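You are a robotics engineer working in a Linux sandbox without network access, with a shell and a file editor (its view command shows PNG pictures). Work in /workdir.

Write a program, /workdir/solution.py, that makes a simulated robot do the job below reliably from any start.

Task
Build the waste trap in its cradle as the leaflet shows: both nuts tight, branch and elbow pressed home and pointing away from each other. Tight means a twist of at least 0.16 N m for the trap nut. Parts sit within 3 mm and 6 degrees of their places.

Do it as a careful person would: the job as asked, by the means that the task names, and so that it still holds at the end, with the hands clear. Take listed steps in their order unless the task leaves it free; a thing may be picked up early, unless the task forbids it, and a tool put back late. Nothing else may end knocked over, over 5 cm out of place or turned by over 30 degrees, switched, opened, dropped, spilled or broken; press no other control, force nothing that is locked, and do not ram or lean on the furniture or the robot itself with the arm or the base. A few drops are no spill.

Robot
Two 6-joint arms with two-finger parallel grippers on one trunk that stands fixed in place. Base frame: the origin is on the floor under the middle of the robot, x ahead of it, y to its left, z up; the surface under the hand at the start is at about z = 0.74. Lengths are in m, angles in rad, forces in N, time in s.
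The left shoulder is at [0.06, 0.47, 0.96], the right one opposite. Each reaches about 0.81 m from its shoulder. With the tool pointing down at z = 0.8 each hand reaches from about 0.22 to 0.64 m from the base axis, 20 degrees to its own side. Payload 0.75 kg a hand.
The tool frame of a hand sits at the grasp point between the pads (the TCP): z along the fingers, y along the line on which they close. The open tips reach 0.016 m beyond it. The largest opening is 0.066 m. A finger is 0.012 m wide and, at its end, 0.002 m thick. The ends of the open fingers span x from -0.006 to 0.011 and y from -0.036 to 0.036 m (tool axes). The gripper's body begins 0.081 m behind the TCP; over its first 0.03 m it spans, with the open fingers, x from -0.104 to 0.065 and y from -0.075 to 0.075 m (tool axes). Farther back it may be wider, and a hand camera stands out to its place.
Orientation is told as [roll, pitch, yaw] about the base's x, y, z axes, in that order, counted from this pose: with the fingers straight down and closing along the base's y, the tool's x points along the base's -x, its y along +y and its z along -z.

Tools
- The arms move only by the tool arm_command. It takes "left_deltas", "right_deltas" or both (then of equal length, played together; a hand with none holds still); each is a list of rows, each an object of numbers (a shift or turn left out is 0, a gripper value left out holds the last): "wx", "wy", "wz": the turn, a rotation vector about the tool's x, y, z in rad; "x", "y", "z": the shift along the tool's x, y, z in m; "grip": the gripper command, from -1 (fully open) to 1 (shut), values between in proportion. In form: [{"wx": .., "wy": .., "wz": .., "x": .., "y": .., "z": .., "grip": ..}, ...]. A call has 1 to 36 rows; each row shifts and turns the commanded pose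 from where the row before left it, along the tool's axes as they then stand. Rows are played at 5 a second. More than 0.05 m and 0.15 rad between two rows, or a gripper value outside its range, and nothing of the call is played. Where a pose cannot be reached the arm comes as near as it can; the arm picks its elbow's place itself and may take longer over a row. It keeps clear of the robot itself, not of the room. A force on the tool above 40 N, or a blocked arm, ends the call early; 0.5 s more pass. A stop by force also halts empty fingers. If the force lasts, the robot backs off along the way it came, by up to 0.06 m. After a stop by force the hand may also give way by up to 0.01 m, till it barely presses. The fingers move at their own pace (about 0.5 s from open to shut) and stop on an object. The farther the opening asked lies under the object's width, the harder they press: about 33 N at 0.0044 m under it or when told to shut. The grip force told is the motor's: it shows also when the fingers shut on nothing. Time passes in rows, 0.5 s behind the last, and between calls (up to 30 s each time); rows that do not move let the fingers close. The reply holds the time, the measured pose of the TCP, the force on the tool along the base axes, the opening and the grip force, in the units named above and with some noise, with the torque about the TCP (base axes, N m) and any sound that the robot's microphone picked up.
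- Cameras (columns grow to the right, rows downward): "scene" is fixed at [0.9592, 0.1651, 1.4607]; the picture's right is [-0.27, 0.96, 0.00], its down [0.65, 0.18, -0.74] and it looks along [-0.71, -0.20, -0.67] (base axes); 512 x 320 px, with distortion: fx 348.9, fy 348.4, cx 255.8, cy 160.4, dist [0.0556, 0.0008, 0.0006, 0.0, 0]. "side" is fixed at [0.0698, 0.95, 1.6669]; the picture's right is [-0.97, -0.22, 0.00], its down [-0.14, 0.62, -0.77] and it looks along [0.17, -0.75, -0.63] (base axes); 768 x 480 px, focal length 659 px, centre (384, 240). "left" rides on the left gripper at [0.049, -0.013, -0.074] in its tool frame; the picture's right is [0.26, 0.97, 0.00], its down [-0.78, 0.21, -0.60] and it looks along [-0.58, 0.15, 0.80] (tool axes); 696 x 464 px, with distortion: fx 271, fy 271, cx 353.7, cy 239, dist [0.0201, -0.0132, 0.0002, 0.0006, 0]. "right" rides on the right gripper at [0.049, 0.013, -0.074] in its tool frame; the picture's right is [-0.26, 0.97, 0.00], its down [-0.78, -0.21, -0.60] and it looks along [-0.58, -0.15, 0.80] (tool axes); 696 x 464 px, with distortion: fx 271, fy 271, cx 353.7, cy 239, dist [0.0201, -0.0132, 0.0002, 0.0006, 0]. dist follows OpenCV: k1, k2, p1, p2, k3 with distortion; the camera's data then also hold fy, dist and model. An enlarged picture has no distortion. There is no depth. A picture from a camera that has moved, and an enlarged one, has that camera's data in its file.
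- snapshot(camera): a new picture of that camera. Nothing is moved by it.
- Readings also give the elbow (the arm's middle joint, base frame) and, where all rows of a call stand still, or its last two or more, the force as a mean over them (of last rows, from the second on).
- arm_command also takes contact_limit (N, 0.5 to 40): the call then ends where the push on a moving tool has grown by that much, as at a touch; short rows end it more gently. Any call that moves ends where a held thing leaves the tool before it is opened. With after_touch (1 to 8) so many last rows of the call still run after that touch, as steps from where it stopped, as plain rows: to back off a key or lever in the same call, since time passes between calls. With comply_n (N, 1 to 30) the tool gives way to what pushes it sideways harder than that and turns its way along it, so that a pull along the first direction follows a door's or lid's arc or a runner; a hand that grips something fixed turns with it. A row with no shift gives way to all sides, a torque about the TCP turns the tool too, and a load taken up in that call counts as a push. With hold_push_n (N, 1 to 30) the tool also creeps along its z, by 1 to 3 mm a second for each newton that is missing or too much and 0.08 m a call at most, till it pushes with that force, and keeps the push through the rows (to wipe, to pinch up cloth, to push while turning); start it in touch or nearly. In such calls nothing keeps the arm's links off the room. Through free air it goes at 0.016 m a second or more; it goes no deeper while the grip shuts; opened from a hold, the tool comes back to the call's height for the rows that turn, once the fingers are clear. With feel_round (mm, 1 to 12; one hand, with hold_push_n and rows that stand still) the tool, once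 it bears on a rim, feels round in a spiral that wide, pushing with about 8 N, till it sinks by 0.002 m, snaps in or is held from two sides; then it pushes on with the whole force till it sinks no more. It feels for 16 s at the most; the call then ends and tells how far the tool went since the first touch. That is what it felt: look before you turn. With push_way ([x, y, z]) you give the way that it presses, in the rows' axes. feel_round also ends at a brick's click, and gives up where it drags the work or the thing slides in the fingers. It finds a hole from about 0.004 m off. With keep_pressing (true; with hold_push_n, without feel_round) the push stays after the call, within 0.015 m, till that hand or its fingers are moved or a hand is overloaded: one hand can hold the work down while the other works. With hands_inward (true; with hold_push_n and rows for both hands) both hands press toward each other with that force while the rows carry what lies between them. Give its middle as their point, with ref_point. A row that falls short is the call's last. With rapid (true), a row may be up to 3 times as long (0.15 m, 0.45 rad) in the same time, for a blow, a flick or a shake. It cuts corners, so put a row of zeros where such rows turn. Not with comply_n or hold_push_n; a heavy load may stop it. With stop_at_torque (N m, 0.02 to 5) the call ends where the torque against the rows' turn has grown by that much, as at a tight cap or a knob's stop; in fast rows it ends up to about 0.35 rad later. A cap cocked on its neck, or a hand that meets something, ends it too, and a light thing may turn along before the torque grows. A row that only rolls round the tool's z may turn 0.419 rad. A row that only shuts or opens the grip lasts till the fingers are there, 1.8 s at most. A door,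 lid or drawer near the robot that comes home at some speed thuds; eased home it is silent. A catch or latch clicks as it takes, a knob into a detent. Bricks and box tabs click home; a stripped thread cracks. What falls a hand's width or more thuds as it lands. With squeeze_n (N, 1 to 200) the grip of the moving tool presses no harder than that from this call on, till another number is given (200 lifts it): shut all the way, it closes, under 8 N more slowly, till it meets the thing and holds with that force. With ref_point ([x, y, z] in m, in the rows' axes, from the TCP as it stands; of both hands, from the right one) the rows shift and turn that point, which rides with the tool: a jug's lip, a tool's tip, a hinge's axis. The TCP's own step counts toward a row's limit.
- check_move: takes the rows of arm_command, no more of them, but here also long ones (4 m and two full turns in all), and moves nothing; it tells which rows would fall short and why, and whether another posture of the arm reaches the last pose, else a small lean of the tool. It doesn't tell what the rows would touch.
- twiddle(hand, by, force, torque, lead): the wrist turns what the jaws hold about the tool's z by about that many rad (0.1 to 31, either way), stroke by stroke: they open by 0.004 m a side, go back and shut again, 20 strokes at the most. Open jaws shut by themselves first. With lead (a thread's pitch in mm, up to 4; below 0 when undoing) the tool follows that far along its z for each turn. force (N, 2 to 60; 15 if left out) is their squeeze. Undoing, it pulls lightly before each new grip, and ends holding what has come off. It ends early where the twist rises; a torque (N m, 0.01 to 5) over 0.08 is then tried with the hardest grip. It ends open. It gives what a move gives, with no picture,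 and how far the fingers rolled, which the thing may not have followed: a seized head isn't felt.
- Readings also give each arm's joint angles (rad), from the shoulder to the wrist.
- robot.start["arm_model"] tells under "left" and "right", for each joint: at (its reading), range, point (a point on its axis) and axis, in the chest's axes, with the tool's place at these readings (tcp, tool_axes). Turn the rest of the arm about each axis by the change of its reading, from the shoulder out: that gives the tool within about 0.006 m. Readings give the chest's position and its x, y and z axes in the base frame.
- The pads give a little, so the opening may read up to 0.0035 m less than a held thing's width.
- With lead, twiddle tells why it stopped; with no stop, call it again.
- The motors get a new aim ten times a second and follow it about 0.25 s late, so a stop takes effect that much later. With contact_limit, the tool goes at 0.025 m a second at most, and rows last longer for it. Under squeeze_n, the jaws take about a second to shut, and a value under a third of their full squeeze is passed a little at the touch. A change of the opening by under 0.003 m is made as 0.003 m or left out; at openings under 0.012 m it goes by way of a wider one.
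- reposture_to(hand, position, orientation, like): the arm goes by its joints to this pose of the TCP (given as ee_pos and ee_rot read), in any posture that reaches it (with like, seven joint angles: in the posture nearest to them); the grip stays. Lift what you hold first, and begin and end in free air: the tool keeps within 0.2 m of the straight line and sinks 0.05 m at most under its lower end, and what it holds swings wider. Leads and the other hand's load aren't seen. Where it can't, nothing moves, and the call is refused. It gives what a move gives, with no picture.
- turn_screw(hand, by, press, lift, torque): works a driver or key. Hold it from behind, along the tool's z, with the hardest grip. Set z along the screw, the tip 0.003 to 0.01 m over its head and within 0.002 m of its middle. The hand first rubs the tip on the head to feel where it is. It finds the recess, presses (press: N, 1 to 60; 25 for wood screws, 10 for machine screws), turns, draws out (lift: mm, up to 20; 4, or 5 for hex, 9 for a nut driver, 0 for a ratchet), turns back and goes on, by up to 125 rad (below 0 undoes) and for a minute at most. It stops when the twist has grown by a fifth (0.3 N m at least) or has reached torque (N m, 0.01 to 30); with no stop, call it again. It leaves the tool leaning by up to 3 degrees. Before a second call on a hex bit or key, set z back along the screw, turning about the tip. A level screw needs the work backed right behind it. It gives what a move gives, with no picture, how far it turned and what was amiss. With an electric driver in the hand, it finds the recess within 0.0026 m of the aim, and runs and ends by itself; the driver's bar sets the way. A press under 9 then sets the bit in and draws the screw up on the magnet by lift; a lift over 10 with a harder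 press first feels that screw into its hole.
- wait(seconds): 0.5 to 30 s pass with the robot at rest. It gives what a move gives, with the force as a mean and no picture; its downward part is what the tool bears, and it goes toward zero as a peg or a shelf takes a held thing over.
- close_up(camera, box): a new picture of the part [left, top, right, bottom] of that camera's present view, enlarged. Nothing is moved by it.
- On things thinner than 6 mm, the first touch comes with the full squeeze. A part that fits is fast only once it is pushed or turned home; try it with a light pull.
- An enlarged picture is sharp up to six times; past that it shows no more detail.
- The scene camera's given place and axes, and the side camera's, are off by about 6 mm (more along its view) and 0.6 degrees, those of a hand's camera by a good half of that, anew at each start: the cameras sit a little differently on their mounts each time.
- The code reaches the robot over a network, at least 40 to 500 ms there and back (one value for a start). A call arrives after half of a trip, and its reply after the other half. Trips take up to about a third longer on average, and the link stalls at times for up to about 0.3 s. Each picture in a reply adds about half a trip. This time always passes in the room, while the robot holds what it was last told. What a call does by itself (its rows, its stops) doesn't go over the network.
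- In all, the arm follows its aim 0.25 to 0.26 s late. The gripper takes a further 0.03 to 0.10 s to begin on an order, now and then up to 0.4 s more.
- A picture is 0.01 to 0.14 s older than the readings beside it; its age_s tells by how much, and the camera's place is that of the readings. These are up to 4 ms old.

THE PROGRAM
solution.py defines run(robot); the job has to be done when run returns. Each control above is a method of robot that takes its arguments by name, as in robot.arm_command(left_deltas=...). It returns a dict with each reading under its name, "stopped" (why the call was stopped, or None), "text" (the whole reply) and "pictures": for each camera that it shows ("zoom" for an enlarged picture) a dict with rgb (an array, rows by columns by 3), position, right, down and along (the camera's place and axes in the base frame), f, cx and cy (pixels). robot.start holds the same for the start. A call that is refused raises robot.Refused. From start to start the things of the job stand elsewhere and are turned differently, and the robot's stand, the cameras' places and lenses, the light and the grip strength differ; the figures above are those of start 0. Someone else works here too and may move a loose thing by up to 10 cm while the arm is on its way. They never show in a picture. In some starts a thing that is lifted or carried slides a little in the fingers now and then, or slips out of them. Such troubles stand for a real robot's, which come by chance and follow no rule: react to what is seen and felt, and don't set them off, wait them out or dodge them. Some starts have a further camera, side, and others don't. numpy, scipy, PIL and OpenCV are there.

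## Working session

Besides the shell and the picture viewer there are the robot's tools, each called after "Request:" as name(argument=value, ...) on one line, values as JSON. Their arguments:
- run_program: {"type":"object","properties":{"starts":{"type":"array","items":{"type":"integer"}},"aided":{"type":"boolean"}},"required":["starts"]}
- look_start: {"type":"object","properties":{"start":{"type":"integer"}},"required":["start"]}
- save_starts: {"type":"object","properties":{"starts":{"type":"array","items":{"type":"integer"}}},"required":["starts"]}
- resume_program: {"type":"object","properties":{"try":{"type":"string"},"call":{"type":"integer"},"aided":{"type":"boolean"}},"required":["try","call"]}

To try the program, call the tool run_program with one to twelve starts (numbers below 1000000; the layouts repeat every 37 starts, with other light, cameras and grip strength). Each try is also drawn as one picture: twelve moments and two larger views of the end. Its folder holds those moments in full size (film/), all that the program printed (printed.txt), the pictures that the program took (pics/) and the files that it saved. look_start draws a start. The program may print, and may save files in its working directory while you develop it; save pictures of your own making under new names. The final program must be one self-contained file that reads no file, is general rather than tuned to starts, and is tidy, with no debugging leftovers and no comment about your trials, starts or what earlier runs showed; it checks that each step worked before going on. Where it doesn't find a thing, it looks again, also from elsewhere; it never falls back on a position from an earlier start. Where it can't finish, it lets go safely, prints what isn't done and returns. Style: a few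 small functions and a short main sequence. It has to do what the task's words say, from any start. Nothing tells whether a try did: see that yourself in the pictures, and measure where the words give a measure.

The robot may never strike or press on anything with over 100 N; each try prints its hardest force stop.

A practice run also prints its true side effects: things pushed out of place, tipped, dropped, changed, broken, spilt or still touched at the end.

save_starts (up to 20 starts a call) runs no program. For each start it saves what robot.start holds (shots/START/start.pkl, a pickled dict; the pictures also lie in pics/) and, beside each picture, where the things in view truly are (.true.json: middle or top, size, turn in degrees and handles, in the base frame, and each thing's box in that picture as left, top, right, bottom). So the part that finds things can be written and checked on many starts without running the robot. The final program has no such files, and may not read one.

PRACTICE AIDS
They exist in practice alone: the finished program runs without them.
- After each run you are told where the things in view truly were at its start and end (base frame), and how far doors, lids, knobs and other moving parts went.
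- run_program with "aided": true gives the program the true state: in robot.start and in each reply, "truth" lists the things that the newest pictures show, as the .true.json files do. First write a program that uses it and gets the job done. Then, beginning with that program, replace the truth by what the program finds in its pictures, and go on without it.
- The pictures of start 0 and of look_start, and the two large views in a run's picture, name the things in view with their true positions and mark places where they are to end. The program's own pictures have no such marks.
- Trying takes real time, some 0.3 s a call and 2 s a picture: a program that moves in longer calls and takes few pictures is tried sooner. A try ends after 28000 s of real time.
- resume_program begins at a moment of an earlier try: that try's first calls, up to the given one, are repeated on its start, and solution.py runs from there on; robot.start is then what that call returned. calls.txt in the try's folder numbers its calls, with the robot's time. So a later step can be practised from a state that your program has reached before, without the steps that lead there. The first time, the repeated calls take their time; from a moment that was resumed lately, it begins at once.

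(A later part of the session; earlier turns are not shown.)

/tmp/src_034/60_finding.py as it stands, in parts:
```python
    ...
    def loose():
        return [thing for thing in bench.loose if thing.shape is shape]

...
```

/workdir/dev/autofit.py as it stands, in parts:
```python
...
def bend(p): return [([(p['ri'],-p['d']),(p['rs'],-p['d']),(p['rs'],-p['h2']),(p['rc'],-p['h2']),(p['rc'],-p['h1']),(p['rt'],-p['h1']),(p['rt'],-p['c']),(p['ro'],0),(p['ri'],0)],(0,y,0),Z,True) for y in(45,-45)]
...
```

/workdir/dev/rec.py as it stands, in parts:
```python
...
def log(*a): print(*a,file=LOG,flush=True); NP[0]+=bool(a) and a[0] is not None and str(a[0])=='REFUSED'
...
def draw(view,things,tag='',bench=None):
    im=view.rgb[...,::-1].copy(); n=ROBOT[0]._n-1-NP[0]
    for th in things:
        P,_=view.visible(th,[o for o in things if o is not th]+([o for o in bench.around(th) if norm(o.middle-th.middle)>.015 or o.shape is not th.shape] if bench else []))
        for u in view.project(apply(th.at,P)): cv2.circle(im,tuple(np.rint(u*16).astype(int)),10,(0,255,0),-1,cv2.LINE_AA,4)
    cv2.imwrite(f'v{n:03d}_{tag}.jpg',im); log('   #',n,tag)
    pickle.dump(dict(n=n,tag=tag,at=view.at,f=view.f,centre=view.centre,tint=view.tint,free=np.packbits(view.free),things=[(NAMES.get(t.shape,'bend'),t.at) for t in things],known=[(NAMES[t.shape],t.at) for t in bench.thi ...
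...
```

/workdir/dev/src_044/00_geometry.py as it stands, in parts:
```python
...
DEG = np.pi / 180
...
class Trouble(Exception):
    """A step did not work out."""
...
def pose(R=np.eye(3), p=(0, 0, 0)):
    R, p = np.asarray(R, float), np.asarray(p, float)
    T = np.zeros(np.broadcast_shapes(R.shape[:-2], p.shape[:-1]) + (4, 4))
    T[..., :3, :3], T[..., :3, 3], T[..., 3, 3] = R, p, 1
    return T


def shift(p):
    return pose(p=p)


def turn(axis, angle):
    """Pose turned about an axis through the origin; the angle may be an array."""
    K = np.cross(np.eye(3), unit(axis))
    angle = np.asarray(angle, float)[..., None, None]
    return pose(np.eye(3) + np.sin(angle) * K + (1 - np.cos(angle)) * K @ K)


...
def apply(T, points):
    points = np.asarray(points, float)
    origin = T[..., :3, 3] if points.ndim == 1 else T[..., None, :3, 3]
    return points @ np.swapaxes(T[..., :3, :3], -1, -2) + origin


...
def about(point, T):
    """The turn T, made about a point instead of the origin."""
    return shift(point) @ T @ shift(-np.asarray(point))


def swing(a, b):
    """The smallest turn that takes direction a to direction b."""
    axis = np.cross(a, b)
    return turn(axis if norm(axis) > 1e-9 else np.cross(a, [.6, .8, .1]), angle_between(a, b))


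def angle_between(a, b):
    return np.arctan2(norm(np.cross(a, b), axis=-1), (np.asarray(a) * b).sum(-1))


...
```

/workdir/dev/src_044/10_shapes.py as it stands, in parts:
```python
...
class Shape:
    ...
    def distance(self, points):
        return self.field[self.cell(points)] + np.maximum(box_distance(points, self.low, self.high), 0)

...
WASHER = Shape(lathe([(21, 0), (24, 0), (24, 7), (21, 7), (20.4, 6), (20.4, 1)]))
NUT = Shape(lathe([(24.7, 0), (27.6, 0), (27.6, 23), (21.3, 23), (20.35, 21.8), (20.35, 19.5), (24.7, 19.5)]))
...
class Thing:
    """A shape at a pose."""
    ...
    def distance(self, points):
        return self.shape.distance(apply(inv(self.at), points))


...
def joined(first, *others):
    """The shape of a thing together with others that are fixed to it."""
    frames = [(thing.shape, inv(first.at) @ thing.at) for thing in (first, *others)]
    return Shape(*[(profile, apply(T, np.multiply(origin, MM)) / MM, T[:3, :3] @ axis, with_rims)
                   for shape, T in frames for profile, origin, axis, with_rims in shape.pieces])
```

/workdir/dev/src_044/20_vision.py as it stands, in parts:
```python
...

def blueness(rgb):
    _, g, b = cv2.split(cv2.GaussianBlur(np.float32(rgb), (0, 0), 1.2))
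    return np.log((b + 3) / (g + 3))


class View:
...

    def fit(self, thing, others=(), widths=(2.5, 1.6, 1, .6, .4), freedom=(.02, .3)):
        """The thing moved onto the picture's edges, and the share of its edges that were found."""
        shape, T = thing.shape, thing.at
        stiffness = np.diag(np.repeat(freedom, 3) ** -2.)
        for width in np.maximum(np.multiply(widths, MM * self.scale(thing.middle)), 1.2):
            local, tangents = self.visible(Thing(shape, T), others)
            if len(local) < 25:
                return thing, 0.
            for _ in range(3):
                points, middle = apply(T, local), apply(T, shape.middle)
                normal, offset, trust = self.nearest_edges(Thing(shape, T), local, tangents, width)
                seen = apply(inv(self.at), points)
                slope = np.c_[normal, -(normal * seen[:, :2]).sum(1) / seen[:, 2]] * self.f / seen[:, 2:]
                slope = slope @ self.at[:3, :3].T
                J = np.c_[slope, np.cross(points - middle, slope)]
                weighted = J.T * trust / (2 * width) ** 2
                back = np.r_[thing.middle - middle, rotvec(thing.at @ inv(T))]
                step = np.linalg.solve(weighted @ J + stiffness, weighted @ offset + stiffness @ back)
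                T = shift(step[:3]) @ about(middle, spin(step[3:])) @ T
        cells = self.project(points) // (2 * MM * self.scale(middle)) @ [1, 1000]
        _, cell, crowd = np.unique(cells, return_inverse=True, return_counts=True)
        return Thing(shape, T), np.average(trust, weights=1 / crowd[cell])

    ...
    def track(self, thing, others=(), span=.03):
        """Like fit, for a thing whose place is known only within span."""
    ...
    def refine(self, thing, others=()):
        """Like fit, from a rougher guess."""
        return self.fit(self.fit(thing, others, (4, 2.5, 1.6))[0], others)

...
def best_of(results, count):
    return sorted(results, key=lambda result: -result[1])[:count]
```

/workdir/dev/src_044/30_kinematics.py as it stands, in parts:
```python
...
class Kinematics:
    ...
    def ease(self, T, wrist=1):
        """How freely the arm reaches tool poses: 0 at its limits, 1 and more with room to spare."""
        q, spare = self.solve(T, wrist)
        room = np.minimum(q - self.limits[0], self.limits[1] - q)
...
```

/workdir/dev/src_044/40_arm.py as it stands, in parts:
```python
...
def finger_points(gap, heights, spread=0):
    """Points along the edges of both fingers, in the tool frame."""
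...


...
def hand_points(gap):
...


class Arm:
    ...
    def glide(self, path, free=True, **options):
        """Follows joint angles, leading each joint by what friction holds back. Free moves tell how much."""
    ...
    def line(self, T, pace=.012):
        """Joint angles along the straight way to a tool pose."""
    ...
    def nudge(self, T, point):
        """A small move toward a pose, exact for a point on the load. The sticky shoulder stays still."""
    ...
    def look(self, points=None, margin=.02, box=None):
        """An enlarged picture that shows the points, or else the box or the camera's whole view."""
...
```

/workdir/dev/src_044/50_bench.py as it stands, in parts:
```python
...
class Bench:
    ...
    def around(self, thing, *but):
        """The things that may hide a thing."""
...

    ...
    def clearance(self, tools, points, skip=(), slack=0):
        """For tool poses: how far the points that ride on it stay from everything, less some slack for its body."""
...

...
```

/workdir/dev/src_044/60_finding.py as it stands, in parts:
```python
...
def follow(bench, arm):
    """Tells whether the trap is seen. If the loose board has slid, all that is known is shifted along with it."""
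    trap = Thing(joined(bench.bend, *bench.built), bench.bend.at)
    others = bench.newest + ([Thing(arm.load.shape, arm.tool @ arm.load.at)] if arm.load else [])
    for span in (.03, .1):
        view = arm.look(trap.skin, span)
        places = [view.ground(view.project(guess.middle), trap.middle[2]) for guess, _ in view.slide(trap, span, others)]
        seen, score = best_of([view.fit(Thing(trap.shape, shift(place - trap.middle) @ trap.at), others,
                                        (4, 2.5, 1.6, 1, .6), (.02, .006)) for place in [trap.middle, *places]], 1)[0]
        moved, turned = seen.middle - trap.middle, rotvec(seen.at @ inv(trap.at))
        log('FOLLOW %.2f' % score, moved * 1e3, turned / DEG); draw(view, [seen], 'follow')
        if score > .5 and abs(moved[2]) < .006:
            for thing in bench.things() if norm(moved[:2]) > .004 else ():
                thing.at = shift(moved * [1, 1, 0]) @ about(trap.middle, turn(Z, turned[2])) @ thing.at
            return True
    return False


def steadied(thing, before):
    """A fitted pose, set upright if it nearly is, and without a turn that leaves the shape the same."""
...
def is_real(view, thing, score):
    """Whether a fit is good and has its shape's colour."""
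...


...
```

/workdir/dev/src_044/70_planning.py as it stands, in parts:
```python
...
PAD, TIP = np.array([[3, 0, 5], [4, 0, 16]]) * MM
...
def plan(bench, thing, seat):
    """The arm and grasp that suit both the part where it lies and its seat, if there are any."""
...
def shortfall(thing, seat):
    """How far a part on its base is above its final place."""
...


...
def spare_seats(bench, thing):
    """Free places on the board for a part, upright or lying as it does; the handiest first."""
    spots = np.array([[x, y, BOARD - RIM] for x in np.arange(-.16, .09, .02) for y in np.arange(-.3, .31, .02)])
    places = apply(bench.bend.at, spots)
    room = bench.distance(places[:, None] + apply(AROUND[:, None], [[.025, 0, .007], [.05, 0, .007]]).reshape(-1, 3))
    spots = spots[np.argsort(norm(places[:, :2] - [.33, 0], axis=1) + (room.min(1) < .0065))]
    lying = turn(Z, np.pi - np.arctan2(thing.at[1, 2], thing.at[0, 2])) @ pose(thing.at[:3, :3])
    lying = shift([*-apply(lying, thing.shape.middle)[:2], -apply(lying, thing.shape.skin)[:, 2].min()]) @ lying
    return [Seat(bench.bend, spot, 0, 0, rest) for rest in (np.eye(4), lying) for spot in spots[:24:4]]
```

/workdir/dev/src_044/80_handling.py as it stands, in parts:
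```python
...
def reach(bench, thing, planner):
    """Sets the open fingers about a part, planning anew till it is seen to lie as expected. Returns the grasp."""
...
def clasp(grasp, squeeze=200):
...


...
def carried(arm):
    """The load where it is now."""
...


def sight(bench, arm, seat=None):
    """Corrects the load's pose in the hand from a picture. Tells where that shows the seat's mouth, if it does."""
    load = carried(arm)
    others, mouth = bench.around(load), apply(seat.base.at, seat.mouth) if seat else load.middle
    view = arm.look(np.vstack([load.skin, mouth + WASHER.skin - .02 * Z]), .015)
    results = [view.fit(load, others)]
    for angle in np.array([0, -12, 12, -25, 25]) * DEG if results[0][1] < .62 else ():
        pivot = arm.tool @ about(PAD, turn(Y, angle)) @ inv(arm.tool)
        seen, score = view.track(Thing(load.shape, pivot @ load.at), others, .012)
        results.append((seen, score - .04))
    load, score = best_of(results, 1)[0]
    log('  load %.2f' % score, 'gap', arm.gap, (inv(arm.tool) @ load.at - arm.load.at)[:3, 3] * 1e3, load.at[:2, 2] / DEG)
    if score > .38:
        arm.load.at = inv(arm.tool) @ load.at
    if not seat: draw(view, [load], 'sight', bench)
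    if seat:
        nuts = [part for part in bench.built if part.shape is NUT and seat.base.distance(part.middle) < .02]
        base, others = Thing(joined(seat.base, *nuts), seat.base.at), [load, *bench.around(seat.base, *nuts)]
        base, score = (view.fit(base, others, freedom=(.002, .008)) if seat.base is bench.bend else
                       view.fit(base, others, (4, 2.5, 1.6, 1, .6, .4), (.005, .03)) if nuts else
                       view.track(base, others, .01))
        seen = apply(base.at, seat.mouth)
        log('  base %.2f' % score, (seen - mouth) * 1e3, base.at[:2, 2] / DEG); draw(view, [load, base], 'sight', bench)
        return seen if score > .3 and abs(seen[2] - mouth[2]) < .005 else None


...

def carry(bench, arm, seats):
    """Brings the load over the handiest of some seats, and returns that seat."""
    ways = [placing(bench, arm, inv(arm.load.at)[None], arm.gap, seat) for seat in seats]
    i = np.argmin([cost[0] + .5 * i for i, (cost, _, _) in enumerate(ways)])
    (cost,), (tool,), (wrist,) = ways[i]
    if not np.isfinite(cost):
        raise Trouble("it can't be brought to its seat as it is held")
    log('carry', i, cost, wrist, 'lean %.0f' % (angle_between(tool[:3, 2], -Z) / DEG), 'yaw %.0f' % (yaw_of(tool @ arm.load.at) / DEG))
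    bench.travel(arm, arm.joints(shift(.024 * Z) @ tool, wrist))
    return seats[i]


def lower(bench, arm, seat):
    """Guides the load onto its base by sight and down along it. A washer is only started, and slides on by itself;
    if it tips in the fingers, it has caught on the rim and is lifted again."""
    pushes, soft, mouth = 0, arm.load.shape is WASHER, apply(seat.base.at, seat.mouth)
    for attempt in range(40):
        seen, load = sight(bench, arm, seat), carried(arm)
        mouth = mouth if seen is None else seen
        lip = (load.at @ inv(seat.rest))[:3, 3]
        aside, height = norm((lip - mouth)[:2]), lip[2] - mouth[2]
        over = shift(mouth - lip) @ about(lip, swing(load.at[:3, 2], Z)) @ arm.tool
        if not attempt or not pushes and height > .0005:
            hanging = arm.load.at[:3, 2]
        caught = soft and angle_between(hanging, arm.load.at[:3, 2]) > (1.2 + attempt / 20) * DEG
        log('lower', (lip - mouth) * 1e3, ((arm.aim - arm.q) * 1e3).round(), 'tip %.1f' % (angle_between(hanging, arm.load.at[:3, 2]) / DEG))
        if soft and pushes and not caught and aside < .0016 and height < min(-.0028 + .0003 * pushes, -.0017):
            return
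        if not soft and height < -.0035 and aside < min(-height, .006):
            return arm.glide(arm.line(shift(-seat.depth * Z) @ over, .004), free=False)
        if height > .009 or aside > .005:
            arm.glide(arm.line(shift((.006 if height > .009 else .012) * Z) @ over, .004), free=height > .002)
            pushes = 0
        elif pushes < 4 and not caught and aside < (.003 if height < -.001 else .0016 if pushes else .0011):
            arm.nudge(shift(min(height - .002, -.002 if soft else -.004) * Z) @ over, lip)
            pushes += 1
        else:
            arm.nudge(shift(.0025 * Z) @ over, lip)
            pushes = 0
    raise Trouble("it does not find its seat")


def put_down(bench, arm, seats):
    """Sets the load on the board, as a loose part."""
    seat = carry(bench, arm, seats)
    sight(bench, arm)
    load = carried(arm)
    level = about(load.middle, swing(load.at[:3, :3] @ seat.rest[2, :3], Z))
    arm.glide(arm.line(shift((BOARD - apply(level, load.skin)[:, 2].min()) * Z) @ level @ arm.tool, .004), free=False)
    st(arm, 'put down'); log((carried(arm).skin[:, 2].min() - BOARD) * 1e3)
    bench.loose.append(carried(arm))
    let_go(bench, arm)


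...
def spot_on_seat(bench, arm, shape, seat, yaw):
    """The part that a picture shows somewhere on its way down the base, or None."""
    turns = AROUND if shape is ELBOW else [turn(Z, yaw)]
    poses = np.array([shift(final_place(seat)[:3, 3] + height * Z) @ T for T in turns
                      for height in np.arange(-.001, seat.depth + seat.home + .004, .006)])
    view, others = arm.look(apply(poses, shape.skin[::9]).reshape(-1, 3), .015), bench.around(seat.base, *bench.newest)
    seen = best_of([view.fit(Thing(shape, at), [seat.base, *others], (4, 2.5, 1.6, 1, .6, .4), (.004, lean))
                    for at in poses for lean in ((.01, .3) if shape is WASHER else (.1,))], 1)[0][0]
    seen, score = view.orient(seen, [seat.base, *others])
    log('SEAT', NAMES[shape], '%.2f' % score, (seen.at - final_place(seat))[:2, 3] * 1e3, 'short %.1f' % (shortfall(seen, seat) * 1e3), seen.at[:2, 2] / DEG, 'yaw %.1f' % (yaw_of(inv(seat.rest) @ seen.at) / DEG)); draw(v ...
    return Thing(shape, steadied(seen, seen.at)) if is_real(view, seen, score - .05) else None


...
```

View /tmp/m.png

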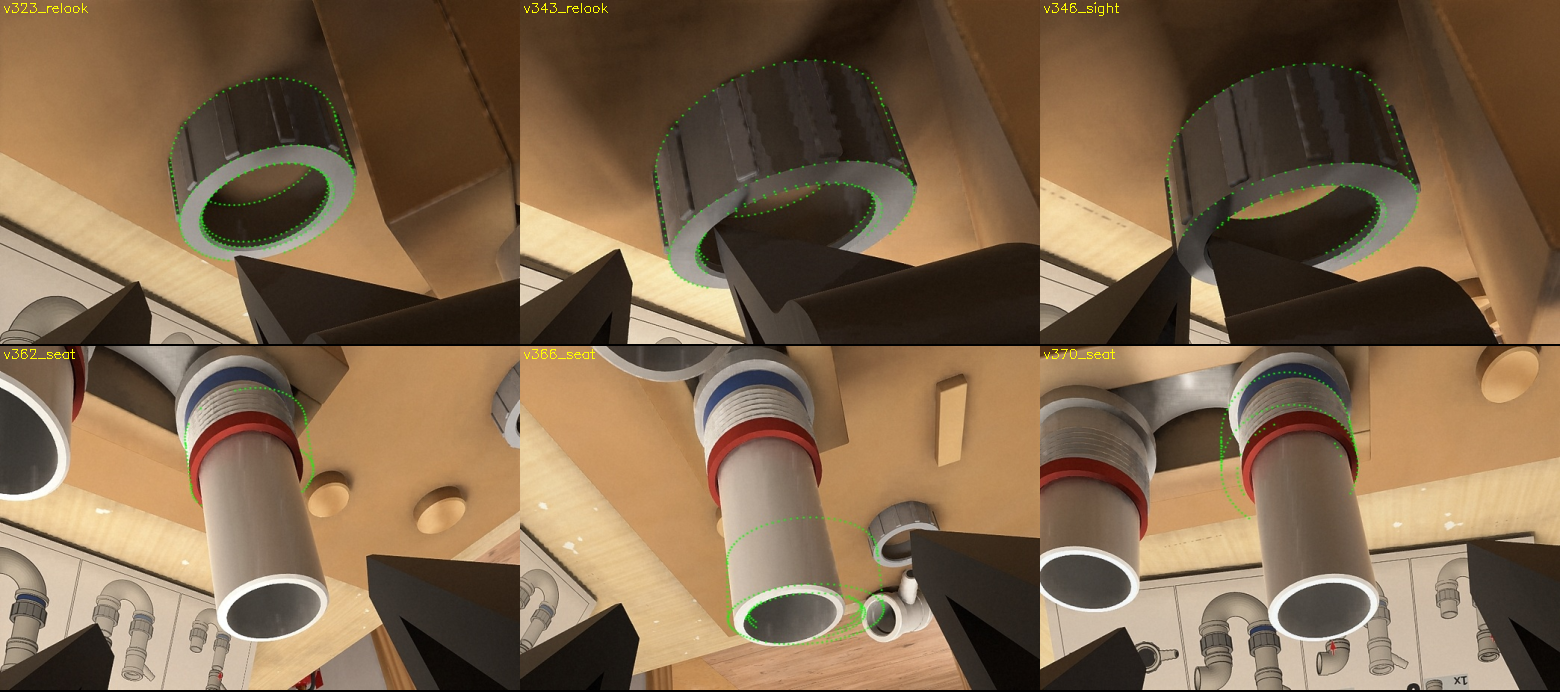

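```bash
cd /workdir && cat runs/04[14]_*/log.txt | grep "^SEAT" | sed 's/\[[^]]*\]//g' | awk '{print $2,$3,$5}' | sort -k1,1 -k2,2n | awk '{a[$1]=a[$1]" "$2"("$3")"} END{for(k in a) print k, a[k]"\n"}'
```

```text
washer  0.00(-1.0) 0.00(-1.0) 0.00(-1.0) 0.00(-1.0) 0.00(-1.0) 0.00(-1.0) 0.00(-1.0) 0.00(-1.0) 0.00(-1.0) 0.00(-1.0) 0.00(-1.0) 0.00(-1.0) 0.00(-1.0) 0.00(-1.0) 0.00(-1.0) 0.00(-1.0) 0.00(-1.0) 0.00(-1.0) 0.00(-1.0) 0.00(-1.0) 0.00(-1.0) 0.00(-1.0) 0.00(-1.0) 0.00(-1.0) 0.00(-1.0) 0.01(75.2) 0.01(79.6) 0.54(65.0) 0.79(64.8) 0.83(8.2) 0.84(-2.6) 0.85(-2.9) 0.85(65.6) 0.86(-0.5) 0.86(66.1) 0.87(0.1) 0.88(-1.3) 0.88(-1.5) 0.88(-1.6) 0.88(-1.8) 0.88(-2.6) 0.88(34.2) 0.89(-0.8) 0.89(-1.0) 0.89(-1.1) 0.89(-1.9) 0.89(-2.4) 0.89(-3.1) 0.89(0.5) 0.89(34.7) 0.90(-0.4) 0.90(-0.6) 0.90(-0.9) 0.90(-1.1) 0.90(-1.2) 0.90(-1.2) 0.90(-1.5) 0.90(-1.6) 0.90(-1.7) 0.90(-1.7) 0.90(-1.8) 0.90(-2.0) 0.90(0.2) 0.90(53.2) 0.91(-0.1) 0.91(-1.8) 0.91(-1.8) 0.91(-2.2) 0.91(0.4) 0.91(1.5) 0.92(-1.1) 0.92(-1.4) 0.92(-2.0) 0.92(-2.2) 0.92(34.4) 0.92(63.6) 0.93(-0.8) 0.93(-1.1) 0.93(-2.4) 0.93(17.9) 0.94(-0.7)

nut  0.25(51.7) 0.28(50.6) 0.30(-9.1) 0.30(48.2) 0.31(-24.9) 0.32(-23.1) 0.32(14.0) 0.34(63.0) 0.35(-3.9) 0.35(49.6) 0.37(-19.9) 0.39(56.9) 0.41(58.7) 0.41(58.8) 0.41(59.0) 0.43(-14.3) 0.69(8.5) 0.70(-6.7) 0.71(9.4) 0.71(9.9) 0.73(-10.3) 0.75(0.3) 0.75(0.8) 0.76(0.5) 0.77(-2.0) 0.77(1.2) 0.77(10.5) 0.78(10.1) 0.78(9.6) 0.79(0.8) 0.79(10.1) 0.80(-0.4) 0.80(-0.8) 0.80(1.9) 0.80(10.1) 0.80(10.5) 0.80(10.7) 0.80(12.8) 0.81(1.7) 0.81(2.4) 0.81(9.4) 0.81(9.9) 0.81(9.9) 0.82(-0.7) 0.82(0.4) 0.82(1.7) 0.82(1.7) 0.82(5.5) 0.83(1.0) 0.83(10.7) 0.83(10.7) 0.83(11.0) 0.83(9.8) 0.83(9.9) 0.84(10.1) 0.84(10.4) 0.84(9.2) 0.84(9.8)

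short  0.19(-7.9) 0.19(26.9) 0.23(-3.4) 0.25(-5.1) 0.30(27.8) 0.30(4.9) 0.82(0.2) 0.84(0.0) 0.86(-0.3) 0.87(-1.6) 0.88(-0.1) 0.88(-0.2) 0.88(-0.2) 0.88(-0.4) 0.88(0.0) 0.88(0.9) 0.89(-0.5) 0.89(-0.7) 0.90(-0.2) 0.90(-0.9) 0.90(-1.0) 0.90(-1.3) 0.90(0.7) 0.91(-0.2) 0.91(-0.2) 0.91(0.2) 0.91(1.6) 0.92(-1.1)

long  0.15(28.1) 0.24(31.2) 0.29(9.8) 0.56(1.8) 0.65(1.3) 0.68(1.1) 0.78(0.1) 0.79(-1.8) 0.80(-0.7) 0.80(-1.0) 0.81(-0.0) 0.83(-0.1) 0.83(-0.7) 0.84(-0.1) 0.84(-0.7) 0.84(-1.8) 0.85(-0.4) 0.85(-0.7) 0.85(-1.0) 0.85(1.7) 0.86(0.3) 0.87(-0.1) 0.87(-0.3) 0.88(-1.0) 0.88(-1.8)

branch  0.11(12.8) 0.12(15.6) 0.13(-0.2) 0.13(10.9) 0.13(16.4) 0.13(17.2) 0.13(18.5) 0.14(-1.0) 0.14(16.3) 0.14(16.8) 0.14(18.2) 0.15(-8.3) 0.15(17.8) 0.15(27.1) 0.17(1.4) 0.17(15.6) 0.17(15.7) 0.17(25.4) 0.18(-4.2) 0.18(-4.4) 0.18(-6.8) 0.18(-7.1) 0.18(15.1) 0.18(15.1) 0.18(15.8) 0.18(15.9) 0.18(16.3) 0.18(23.6) 0.18(25.7) 0.19(-2.5) 0.19(-3.4) 0.19(-4.0) 0.19(12.0) 0.19(16.7) 0.19(16.8) 0.19(16.8) 0.19(19.8) 0.19(2.3) 0.19(4.2) 0.19(9.3) 0.20(-2.6) 0.20(19.9) 0.20(22.7) 0.20(26.4) 0.20(6.8) 0.20(7.1) 0.20(8.6) 0.21(-2.9) 0.21(-3.8) 0.21(20.5) 0.21(21.7) 0.21(22.8) 0.21(28.4) 0.21(29.2) 0.21(6.8) 0.21(9.0) 0.22(-10.0) 0.22(-7.9) 0.22(1.8) 0.22(21.5) 0.22(22.5) 0.23(18.7) 0.23(21.7) 0.23(23.1) 0.24(-15.4) 0.24(-7.6) 0.24(11.2) 0.24(18.0) 0.24(18.3) 0.24(18.5) 0.24(19.0) 0.24(19.1) 0.24(19.3) 0.24(20.0) 0.24(3.4) 0.25(-1.5) 0.25(14.3) 0.25(14.9) 0.25(21.7) 0.25(22.5) 0.26(14.4) 0.26(21.7) 0.27(0.5) 0.27(10.1) 0.28(10.2) 0.28(10.3) 0.28(2.5) 0.31(-6.0) 0.32(-7.0) 0.33(-8.8) 0.64(-1.2) 0.64(-1.4) 0.65(-2.2) 0.66(-0.7) 0.66(0.2) 0.67(-0.1) 0.67(-0.8) 0.67(-1.6) 0.68(-0.3) 0.68(-0.8) 0.68(0.7) 0.68(0.8) 0.69(-0.5) 0.69(-0.7) 0.69(-0.9) 0.69(-1.1) 0.69(-1.1) 0.69(-1.7) 0.69(0.9) 0.70(-0.1) 0.70(0.2) 0.70(0.3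) 0.70(0.4) 0.70(0.6) 0.70(0.8) 0.70(1.2) 0.71(-0.1) 0.71(-1.8) 0.71(0.0) 0.71(0.3) 0.71(0.3) 0.72(0.5) 0.72(2.7) 0.72(3.5) 0.73(-0.4) 0.73(-1.2) 0.73(0.4) 0.73(0.7) 0.74(-0.4) 0.74(-1.5) 0.74(1.5) 0.74(1.9) 0.75(2.9) 0.76(1.5) 0.77(-0.2) 0.77(2.0) 0.78(-1.1) 0.78(1.5) 0.79(0.3) 0.80(-0.0) 0.80(1.5) 0.80(2.2) 0.81(2.7)

elbow  0.24(-4.1) 0.26(-11.8) 0.27(10.5) 0.30(-0.7) 0.30(-5.7) 0.30(17.7) 0.31(-11.5) 0.31(14.8) 0.39(-20.9) 0.57(-1.0) 0.58(0.1) 0.60(-2.9) 0.72(-1.3) 0.72(-3.5) 0.73(-1.4) 0.73(-2.7) 0.74(-0.0) 0.74(-0.1) 0.74(-1.7) 0.74(0.5) 0.74(1.2) 0.74(1.6) 0.74(2.6) 0.75(-0.1) 0.75(-0.4) 0.75(-0.7) 0.75(-1.2) 0.75(-1.9) 0.76(-1.2) 0.76(0.2) 0.77(-0.5) 0.77(-1.5) 0.77(0.2) 0.77(0.4) 0.77(1.9) 0.78(-1.5) 0.78(0.4) 0.79(0.7) 0.80(-0.1) 0.80(-0.6) 0.80(2.6) 0.81(-0.2) 0.81(0.5) 0.81(2.8) 0.83(-0.5) 0.83(0.8) 0.83(6.9) 0.84(-0.5) 0.86(10.8) 0.88(-0.5) 0.89(12.6)
```

```bash
cd /workdir && python - <<'E'
import re,glob
def sub(f,a,b,n=1):
    s=open(f).read(); assert s.count(a)>=1,(f,a); open(f,'w').write(s.replace(a,b) if n==0 else s.replace(a,b,n))
H='src/80_handling.py'; s=open(H).read()
a=s.index('def sight('); b=s.index('def carry(')
s=s[:a]+'''def sight(bench, arm, *points):
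    """Corrects the load's pose in the hand from a picture that also shows some points. Returns the picture."""
    load = carried(arm)
    view, others = arm.look(np.vstack([load.skin, *points]), .015), bench.around(load)
    results = [view.fit(load, others)]
    for angle in np.array([0, -12, 12, -25, 25]) * DEG if results[0][1] < .62 else ():
        pivot = arm.tool @ about(PAD, turn(Y, angle)) @ inv(arm.tool)
        seen, score = view.track(Thing(load.shape, pivot @ load.at), others, .012)
        results.append((seen, score - .04))
    load, score = best_of(results, 1)[0]
    log('  load %.2f' % score, 'gap', arm.gap, (inv(arm.tool) @ load.at - arm.load.at)[:3, 3] * 1e3, load.at[:2, 2] / DEG)
    if not points: draw(view, [load], 'sight', bench)
    if score > .38:
        arm.load.at = inv(arm.tool) @ load.at
    return view


def sightings(bench, arm, seat):
    """Yields, picture after picture, where the load and the seat's mouth are. The base may be mostly hidden."""
    nuts = [part for part in bench.built if part.shape is NUT and seat.base.distance(part.middle) < .02]
    base, others = Thing(joined(seat.base, *nuts), seat.base.at), bench.around(seat.base, *nuts)
    while True:
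        view = sight(bench, arm, apply(base.at, seat.mouth) + WASHER.skin - .02 * Z)
        load = carried(arm)
        seen, score = view.fit(base, [load, *others], freedom=(.001, .005))
        if score < .8:
            farther, better = view.fit(base, [load, *others], ROUGH, (.005, .02))
            seen, score = (farther, better) if better > score + .08 else (seen, score)
        log('  base %.2f' % score, apply(seen.at - seat.base.at, seat.mouth) * 1e3, seen.at[:2, 2] / DEG); draw(view, [load, seen], 'sight', bench)
        if score > .4 and abs(apply(seen.at - seat.base.at, seat.mouth)[2]) < .007:
            base = seen
        yield load, apply(base.at, seat.mouth)


def draw_in(bench, arm):
    """Brings a load that hangs near the table's edge in over the board, as far as the way is free."""
    place = apply(inv(bench.bend.at), carried(arm).middle)
    way = bench.bend.at[:3, :3] @ (place.clip([-.14, -.27, -1], [1, .27, 1]) - place)
    tools = shift(np.outer(np.linspace(0, 1, 12), way + .25 * norm(way) * Z)) @ arm.tool
    room = bench.clearance(tools, np.vstack([hand_points(arm.gap), arm.load.skin]))
    free = np.logical_and.accumulate((room > min(room[0], .012) - .003) & (arm.kin.ease(tools, arm.wrist) > .1))
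    inside = tools[np.flatnonzero(free).max(initial=0)]
    log('DRAW IN', way * 1e3, free.sum(), room * 1e3)
    if norm(inside - arm.tool) > .02:
        arm.glide(arm.line(inside))


def pick(bench, thing, seat):
    """Lifts a loose part in a grasp that suits a seat. Returns the arm."""
    grasp = reach(bench, thing, lambda: plan(bench, thing, seat))
    arm = grasp.arm
    clasp(grasp)
    bench.loose.remove(thing)
    arm.load = Thing(thing.shape, inv(arm.tool) @ thing.at)
    arm.glide(arm.line(shift(.03 * Z) @ arm.tool))
    draw_in(bench, arm)
    sight(bench, arm)
    log('FREE', apply(inv(arm.load.at), finger_points(0, [TIP[2]]))[..., 2].min() * 1e3)
    if thing.shape is WASHER and apply(inv(arm.load.at), finger_points(0, [TIP[2]]))[..., 2].min() < .0022:
        raise Trouble("it is pinched too deep to go over the pipe")
    return arm


'''+s[b:]
a=s.index('def lower('); b=s.index('def put_down(')
s=s[:a]+'''def lower(bench, arm, seat):
    """Guides the load onto its base by sight and down along it. If a few pushes don't start it, it is lifted clear
    and aimed anew. A washer is only started and slides on by itself; if it tips in the fingers, it has caught."""
    pushes, lifting, soft = 0, False, arm.load.shape is WASHER
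    for attempt, (load, mouth) in zip(range(40), sightings(bench, arm, seat)):
        lip = (load.at @ inv(seat.rest))[:3, 3]
        aside, height = norm((lip - mouth)[:2]), lip[2] - mouth[2]
        over = shift(mouth - lip) @ about(lip, swing(load.at[:3, 2], Z)) @ arm.tool
        if not attempt or not pushes and height > .0005:
            lifting, hanging = False, arm.load.at[:3, 2]
        caught = lifting or soft and angle_between(hanging, arm.load.at[:3, 2]) > (1.2 + attempt / 20) * DEG
        log('lower', (lip - mouth) * 1e3, ((arm.aim - arm.q) * 1e3).round(), 'tip %.1f' % (angle_between(hanging, arm.load.at[:3, 2]) / DEG))
        if soft and pushes and not caught and aside < .0016 and height < min(-.0028 + .0003 * pushes, -.0017):
            return
        if not soft and height < -.0035 and aside < min(-height, .006):
            arm.glide(arm.line(shift(-seat.depth * Z) @ over, .004), free=False)
            return
        if height > .009 or aside > .005:
            arm.glide(arm.line(shift((.006 if height > .009 else .012) * Z) @ over, .004), free=height > .002)
            pushes = 0
        elif pushes < 4 and not caught and aside < (.003 if height < -.001 else .0016 if pushes else .0011):
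            arm.nudge(shift(min(height - .002, -.002 if soft else -.004) * Z) @ over, lip)
            pushes += 1
        else:
            arm.nudge(shift(.0025 * Z) @ over, lip)
            pushes, lifting = 0, caught or pushes > 3
    raise Trouble("it does not find its seat")


'''+s[b:]
s=s.replace('(4, 2.5, 1.6, 1, .6, .4)','ROUGH')
s=s.replace("return Thing(shape, steadied(seen, seen.at)) if is_real(view, seen, score - .05) else None",
"""there = is_real(view, seen, score - .05) and shortfall(seen, seat) > -.008
    return Thing(shape, steadied(seen, seen.at)) if there else None""")
open(H,'w').write(s)
sub('src/20_vision.py','def blueness(rgb):','''# How far from their expected places edges are sought in the rounds of a fit, in mm.
FINE, ROUGH = (2.5, 1.6, 1, .6, .4), (4, 2.5, 1.6, 1, .6, .4)


def blueness(rgb):''')
sub('src/20_vision.py','widths=(2.5, 1.6, 1, .6, .4)','widths=FINE')
sub('src/20_vision.py','(4, 2.5, 1.6))[0]','ROUGH[:3])[0]')
sub('src/60_finding.py','(4, 2.5, 1.6, 1, .6), (.02','ROUGH[:5], (.02')
sub('src/70_planning.py','''upright or lying as it does; the handiest first."""''','''upright or lying (as it does, unless on its head); the handiest first."""''')
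sub('src/70_planning.py','''    lying = turn(Z, np.pi - np.arctan2(thing.at[1, 2], thing.at[0, 2])) @ pose(thing.at[:3, :3])
''','''    lying = pose(thing.at[:3, :3]) if abs(thing.at[2, 2]) < .85 else turn(X, np.pi / 2)
    lying = turn(Z, np.pi - np.arctan2(lying[1, 2], lying[0, 2])) @ lying
''')
E
grep -n "log(\|draw(\|st(\|save_state\|NAMES\|print(" src/* | grep -v "np.log\|list(\|twist(\|_cost(\|nearest(" | cut -c1-170
```

```text
src/20_vision.py:24:    def contrast(self):
src/40_arm.py:52:    def wrist(self):
src/40_arm.py:79:            log('REFUSED', refusal, self.q, aim)
src/40_arm.py:88:            log('JUMP', self.q, q, self.reply["stopped"])
src/40_arm.py:106:                log('STOP', self.reply['stopped'], [l for l in self.reply['text'].split('\n') if not l.startswith(('left_', 'right_', 'chest', 't:'))])
src/40_arm.py:204:        log('fingers', best.x, best.cost)
src/50_bench.py:79:        if routes[-1][0] < -.004: r = max(routes, key=lambda route: route[0]); log('ROUTE', np.array([r[0] for r in routes]) * 1e3, 'room', np.array([r
src/60_finding.py:57:            log('identify', lying, point, [(NAMES[t.shape], round(c, 2)) for t, c in best_of(results, 4)])
src/60_finding.py:93:    log('relook', NAMES[thing.shape], there, '%.2f' % score, (seen.middle - thing.middle) * 1e3, seen.middle * 1e3); draw(view, [seen], 'relook')
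src/60_finding.py:109:        log('FOLLOW %.2f' % score, moved * 1e3, turned / DEG); draw(view, [seen], 'follow')
src/60_finding.py:144:    view = arm.look(box=WIDE); draw(view, bench.things(), 'wide')
src/60_finding.py:149:                thing = identify(bench, zoom, point, red); draw(zoom, [thing] if thing else [], 'ident')
src/60_finding.py:196:            log('find bend', score, view.share(seen), seen.at[:3, 3]); draw(view, [seen], 'bend')
src/60_finding.py:217:            log('bend', score, (seen.at[:3, 3] - bench.bend.at[:3, 3]) * 1e3)
src/60_finding.py:220:                adjust(bench, sights)
src/60_finding.py:224:    log('blue', blue)
src/60_finding.py:230:def adjust(bench, sights):
src/60_finding.py:240:    if len(sights) > 10: log('calib', x * 1e3, np.sqrt(np.mean(fit.fun ** 2)))
src/70_planning.py:114:    if best: log('plan', NAMES[thing.shape], best.arm.name, 'cost %.1f' % least, 'pitch %.0f' % (pitch(best.at) / DEG), 'lean %.0f' % (angle_betwee
src/70_planning.py:142:    if best: log('swing', NAMES[thing.shape], best.arm.name, '%.0f of %.0f' % (best.swing / DEG, angle / DEG), 'pitch %.0f' % (pitch(best.at) / DEG
src/70_planning.py:156:    if best: log('poke', best.arm.name, 'pitch %.0f' % (pitch(best.at) / DEG), '%.1f' % best.cost)
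src/80_handling.py:55:        log('  miss', miss * 1e3)
src/80_handling.py:68:    grasp.arm.grip(0, squeeze_n=squeeze); st(grasp.arm, 'shut')
src/80_handling.py:78:    arm.glide(arm.line(clear, .005), free=False); log('clear', (arm.tool[:3, 3] - clear[:3, 3]) * 1e3)
src/80_handling.py:99:    log('  load %.2f' % score, 'gap', arm.gap, (inv(arm.tool) @ load.at - arm.load.at)[:3, 3] * 1e3, load.at[:2, 2] / DEG)
src/80_handling.py:100:    if not points: draw(view, [load], 'sight', bench)
src/80_handling.py:117:        log('  base %.2f' % score, apply(seen.at - seat.base.at, seat.mouth) * 1e3, seen.at[:2, 2] / DEG); draw(view, [load, seen], 'sight', bench)
src/80_handling.py:131:    log('DRAW IN', way * 1e3, free.sum(), room * 1e3)
src/80_handling.py:146:    log('FREE', apply(inv(arm.load.at), finger_points(0, [TIP[2]]))[..., 2].min() * 1e3)
src/80_handling.py:159:    log('carry', i, cost, wrist, 'lean %.0f' % (angle_between(tool[:3, 2], -Z) / DEG), 'yaw %.0f' % (yaw_of(tool @ arm.load.at) / DEG))
src/80_handling.py:175:        log('lower', (lip - mouth) * 1e3, ((arm.aim - arm.q) * 1e3).round(), 'tip %.1f' % (angle_between(hanging, arm.load.at[:3, 2]) / DEG))
src/80_handling.py:200:    st(arm, 'put down'); log((carried(arm).skin[:, 2].min() - BOARD) * 1e3)
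src/80_handling.py:223:    log('RELAY', i, seats[i].mouth)
src/80_handling.py:241:    lower(bench, arm, seat); st(arm, 'down')
src/80_handling.py:255:    log('SEAT', NAMES[shape], '%.2f' % score, (seen.at - final_place(seat))[:2, 3] * 1e3, 'short %.1f' % (shortfall(seen, seat) * 1e3), seen.at[:2,
src/80_handling.py:318:        arm.glide(arm.line(shift(-depth * Z) @ start, .004), free=False); st(arm, 'shoved')
src/80_handling.py:330:        log('   piece', whole, twist, arm.gap)
src/80_handling.py:349:        st(arm, 'stroke %d/%d h %.1f firm %d' % (done, len(path), (nut.at[2, 3] - RIM) * 1e3, firm))
src/80_handling.py:368:    thing.at = thing.at @ turn(Z, rotvec(grasp.arm.tool @ inv(before))[2]); st(grasp.arm, 'twisted %.1f' % (rotvec(grasp.arm.tool @ inv(before))[2]
src/80_handling.py:377:        arm.push(force); st(arm, 'press %d' % force)
src/90_main.py:16:                save_state(bench, NAMES[shape])
src/90_main.py:19:            log('TROUBLE', NAMES[shape], trouble); print('trouble', NAMES[shape], trouble)
src/90_main.py:30:    side = calibrate(bench); save_state(bench, 'calibrated')
src/90_main.py:52:        print(f"Not done: {step} ({trouble})", *rest, sep=", ")
```

```bash
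cd /workdir; ls; ls src dev; wc -l src/*; cat dev/build.sh
```

```text
dev
pics
runs
shots
solution.py
src
start0
dev:
an1.py
an2.py
an3.py
an4.py
an5.py
autofit.py
br1.py
br2.py
br3.py
build.sh
fitshape.py
g.py
glob0.py
lg.sh
lib0.py
lowlog.py
mont.py
nutlog.py
off.py
offplan.py
plot.py
pose2_bend.pkl
pose2_branch.pkl
pose2_elbow.pkl
pose2_nut.pkl
pose2_pipe.pkl
pose2_washer.pkl
pose_branch.pkl
pose_elbow.pkl
rec.py
shp0.py
spig.py
src_044
t_base.py
t_blind.py
t_flip.py
t_hard.py
t_id.py
t_p.py
t_pinch.py
t_roll.py
t_v.py
vis0.py
vw.py
x1.py
x10.py
x11.py
x12.py
x13.py
x14.py
x15.py
x16.py
x17.py
x18.py
x2.py
x3.py
x4.py
x5.py
x6.py
x7.py
x8.py
x9.py
x_grip.py
xlib.py

src:
00_geometry.py
10_shapes.py
20_vision.py
30_kinematics.py
40_arm.py
50_bench.py
60_finding.py
70_planning.py
80_handling.py
90_main.py
   89 src/00_geometry.py
  140 src/10_shapes.py
  206 src/20_vision.py
   55 src/30_kinematics.py
  206 src/40_arm.py
  124 src/50_bench.py
  243 src/60_finding.py
  169 src/70_planning.py
  403 src/80_handling.py
   55 src/90_main.py
 1690 total
#!/bin/bash
cd /workdir; cat src/*.py "$@" > solution.py
```

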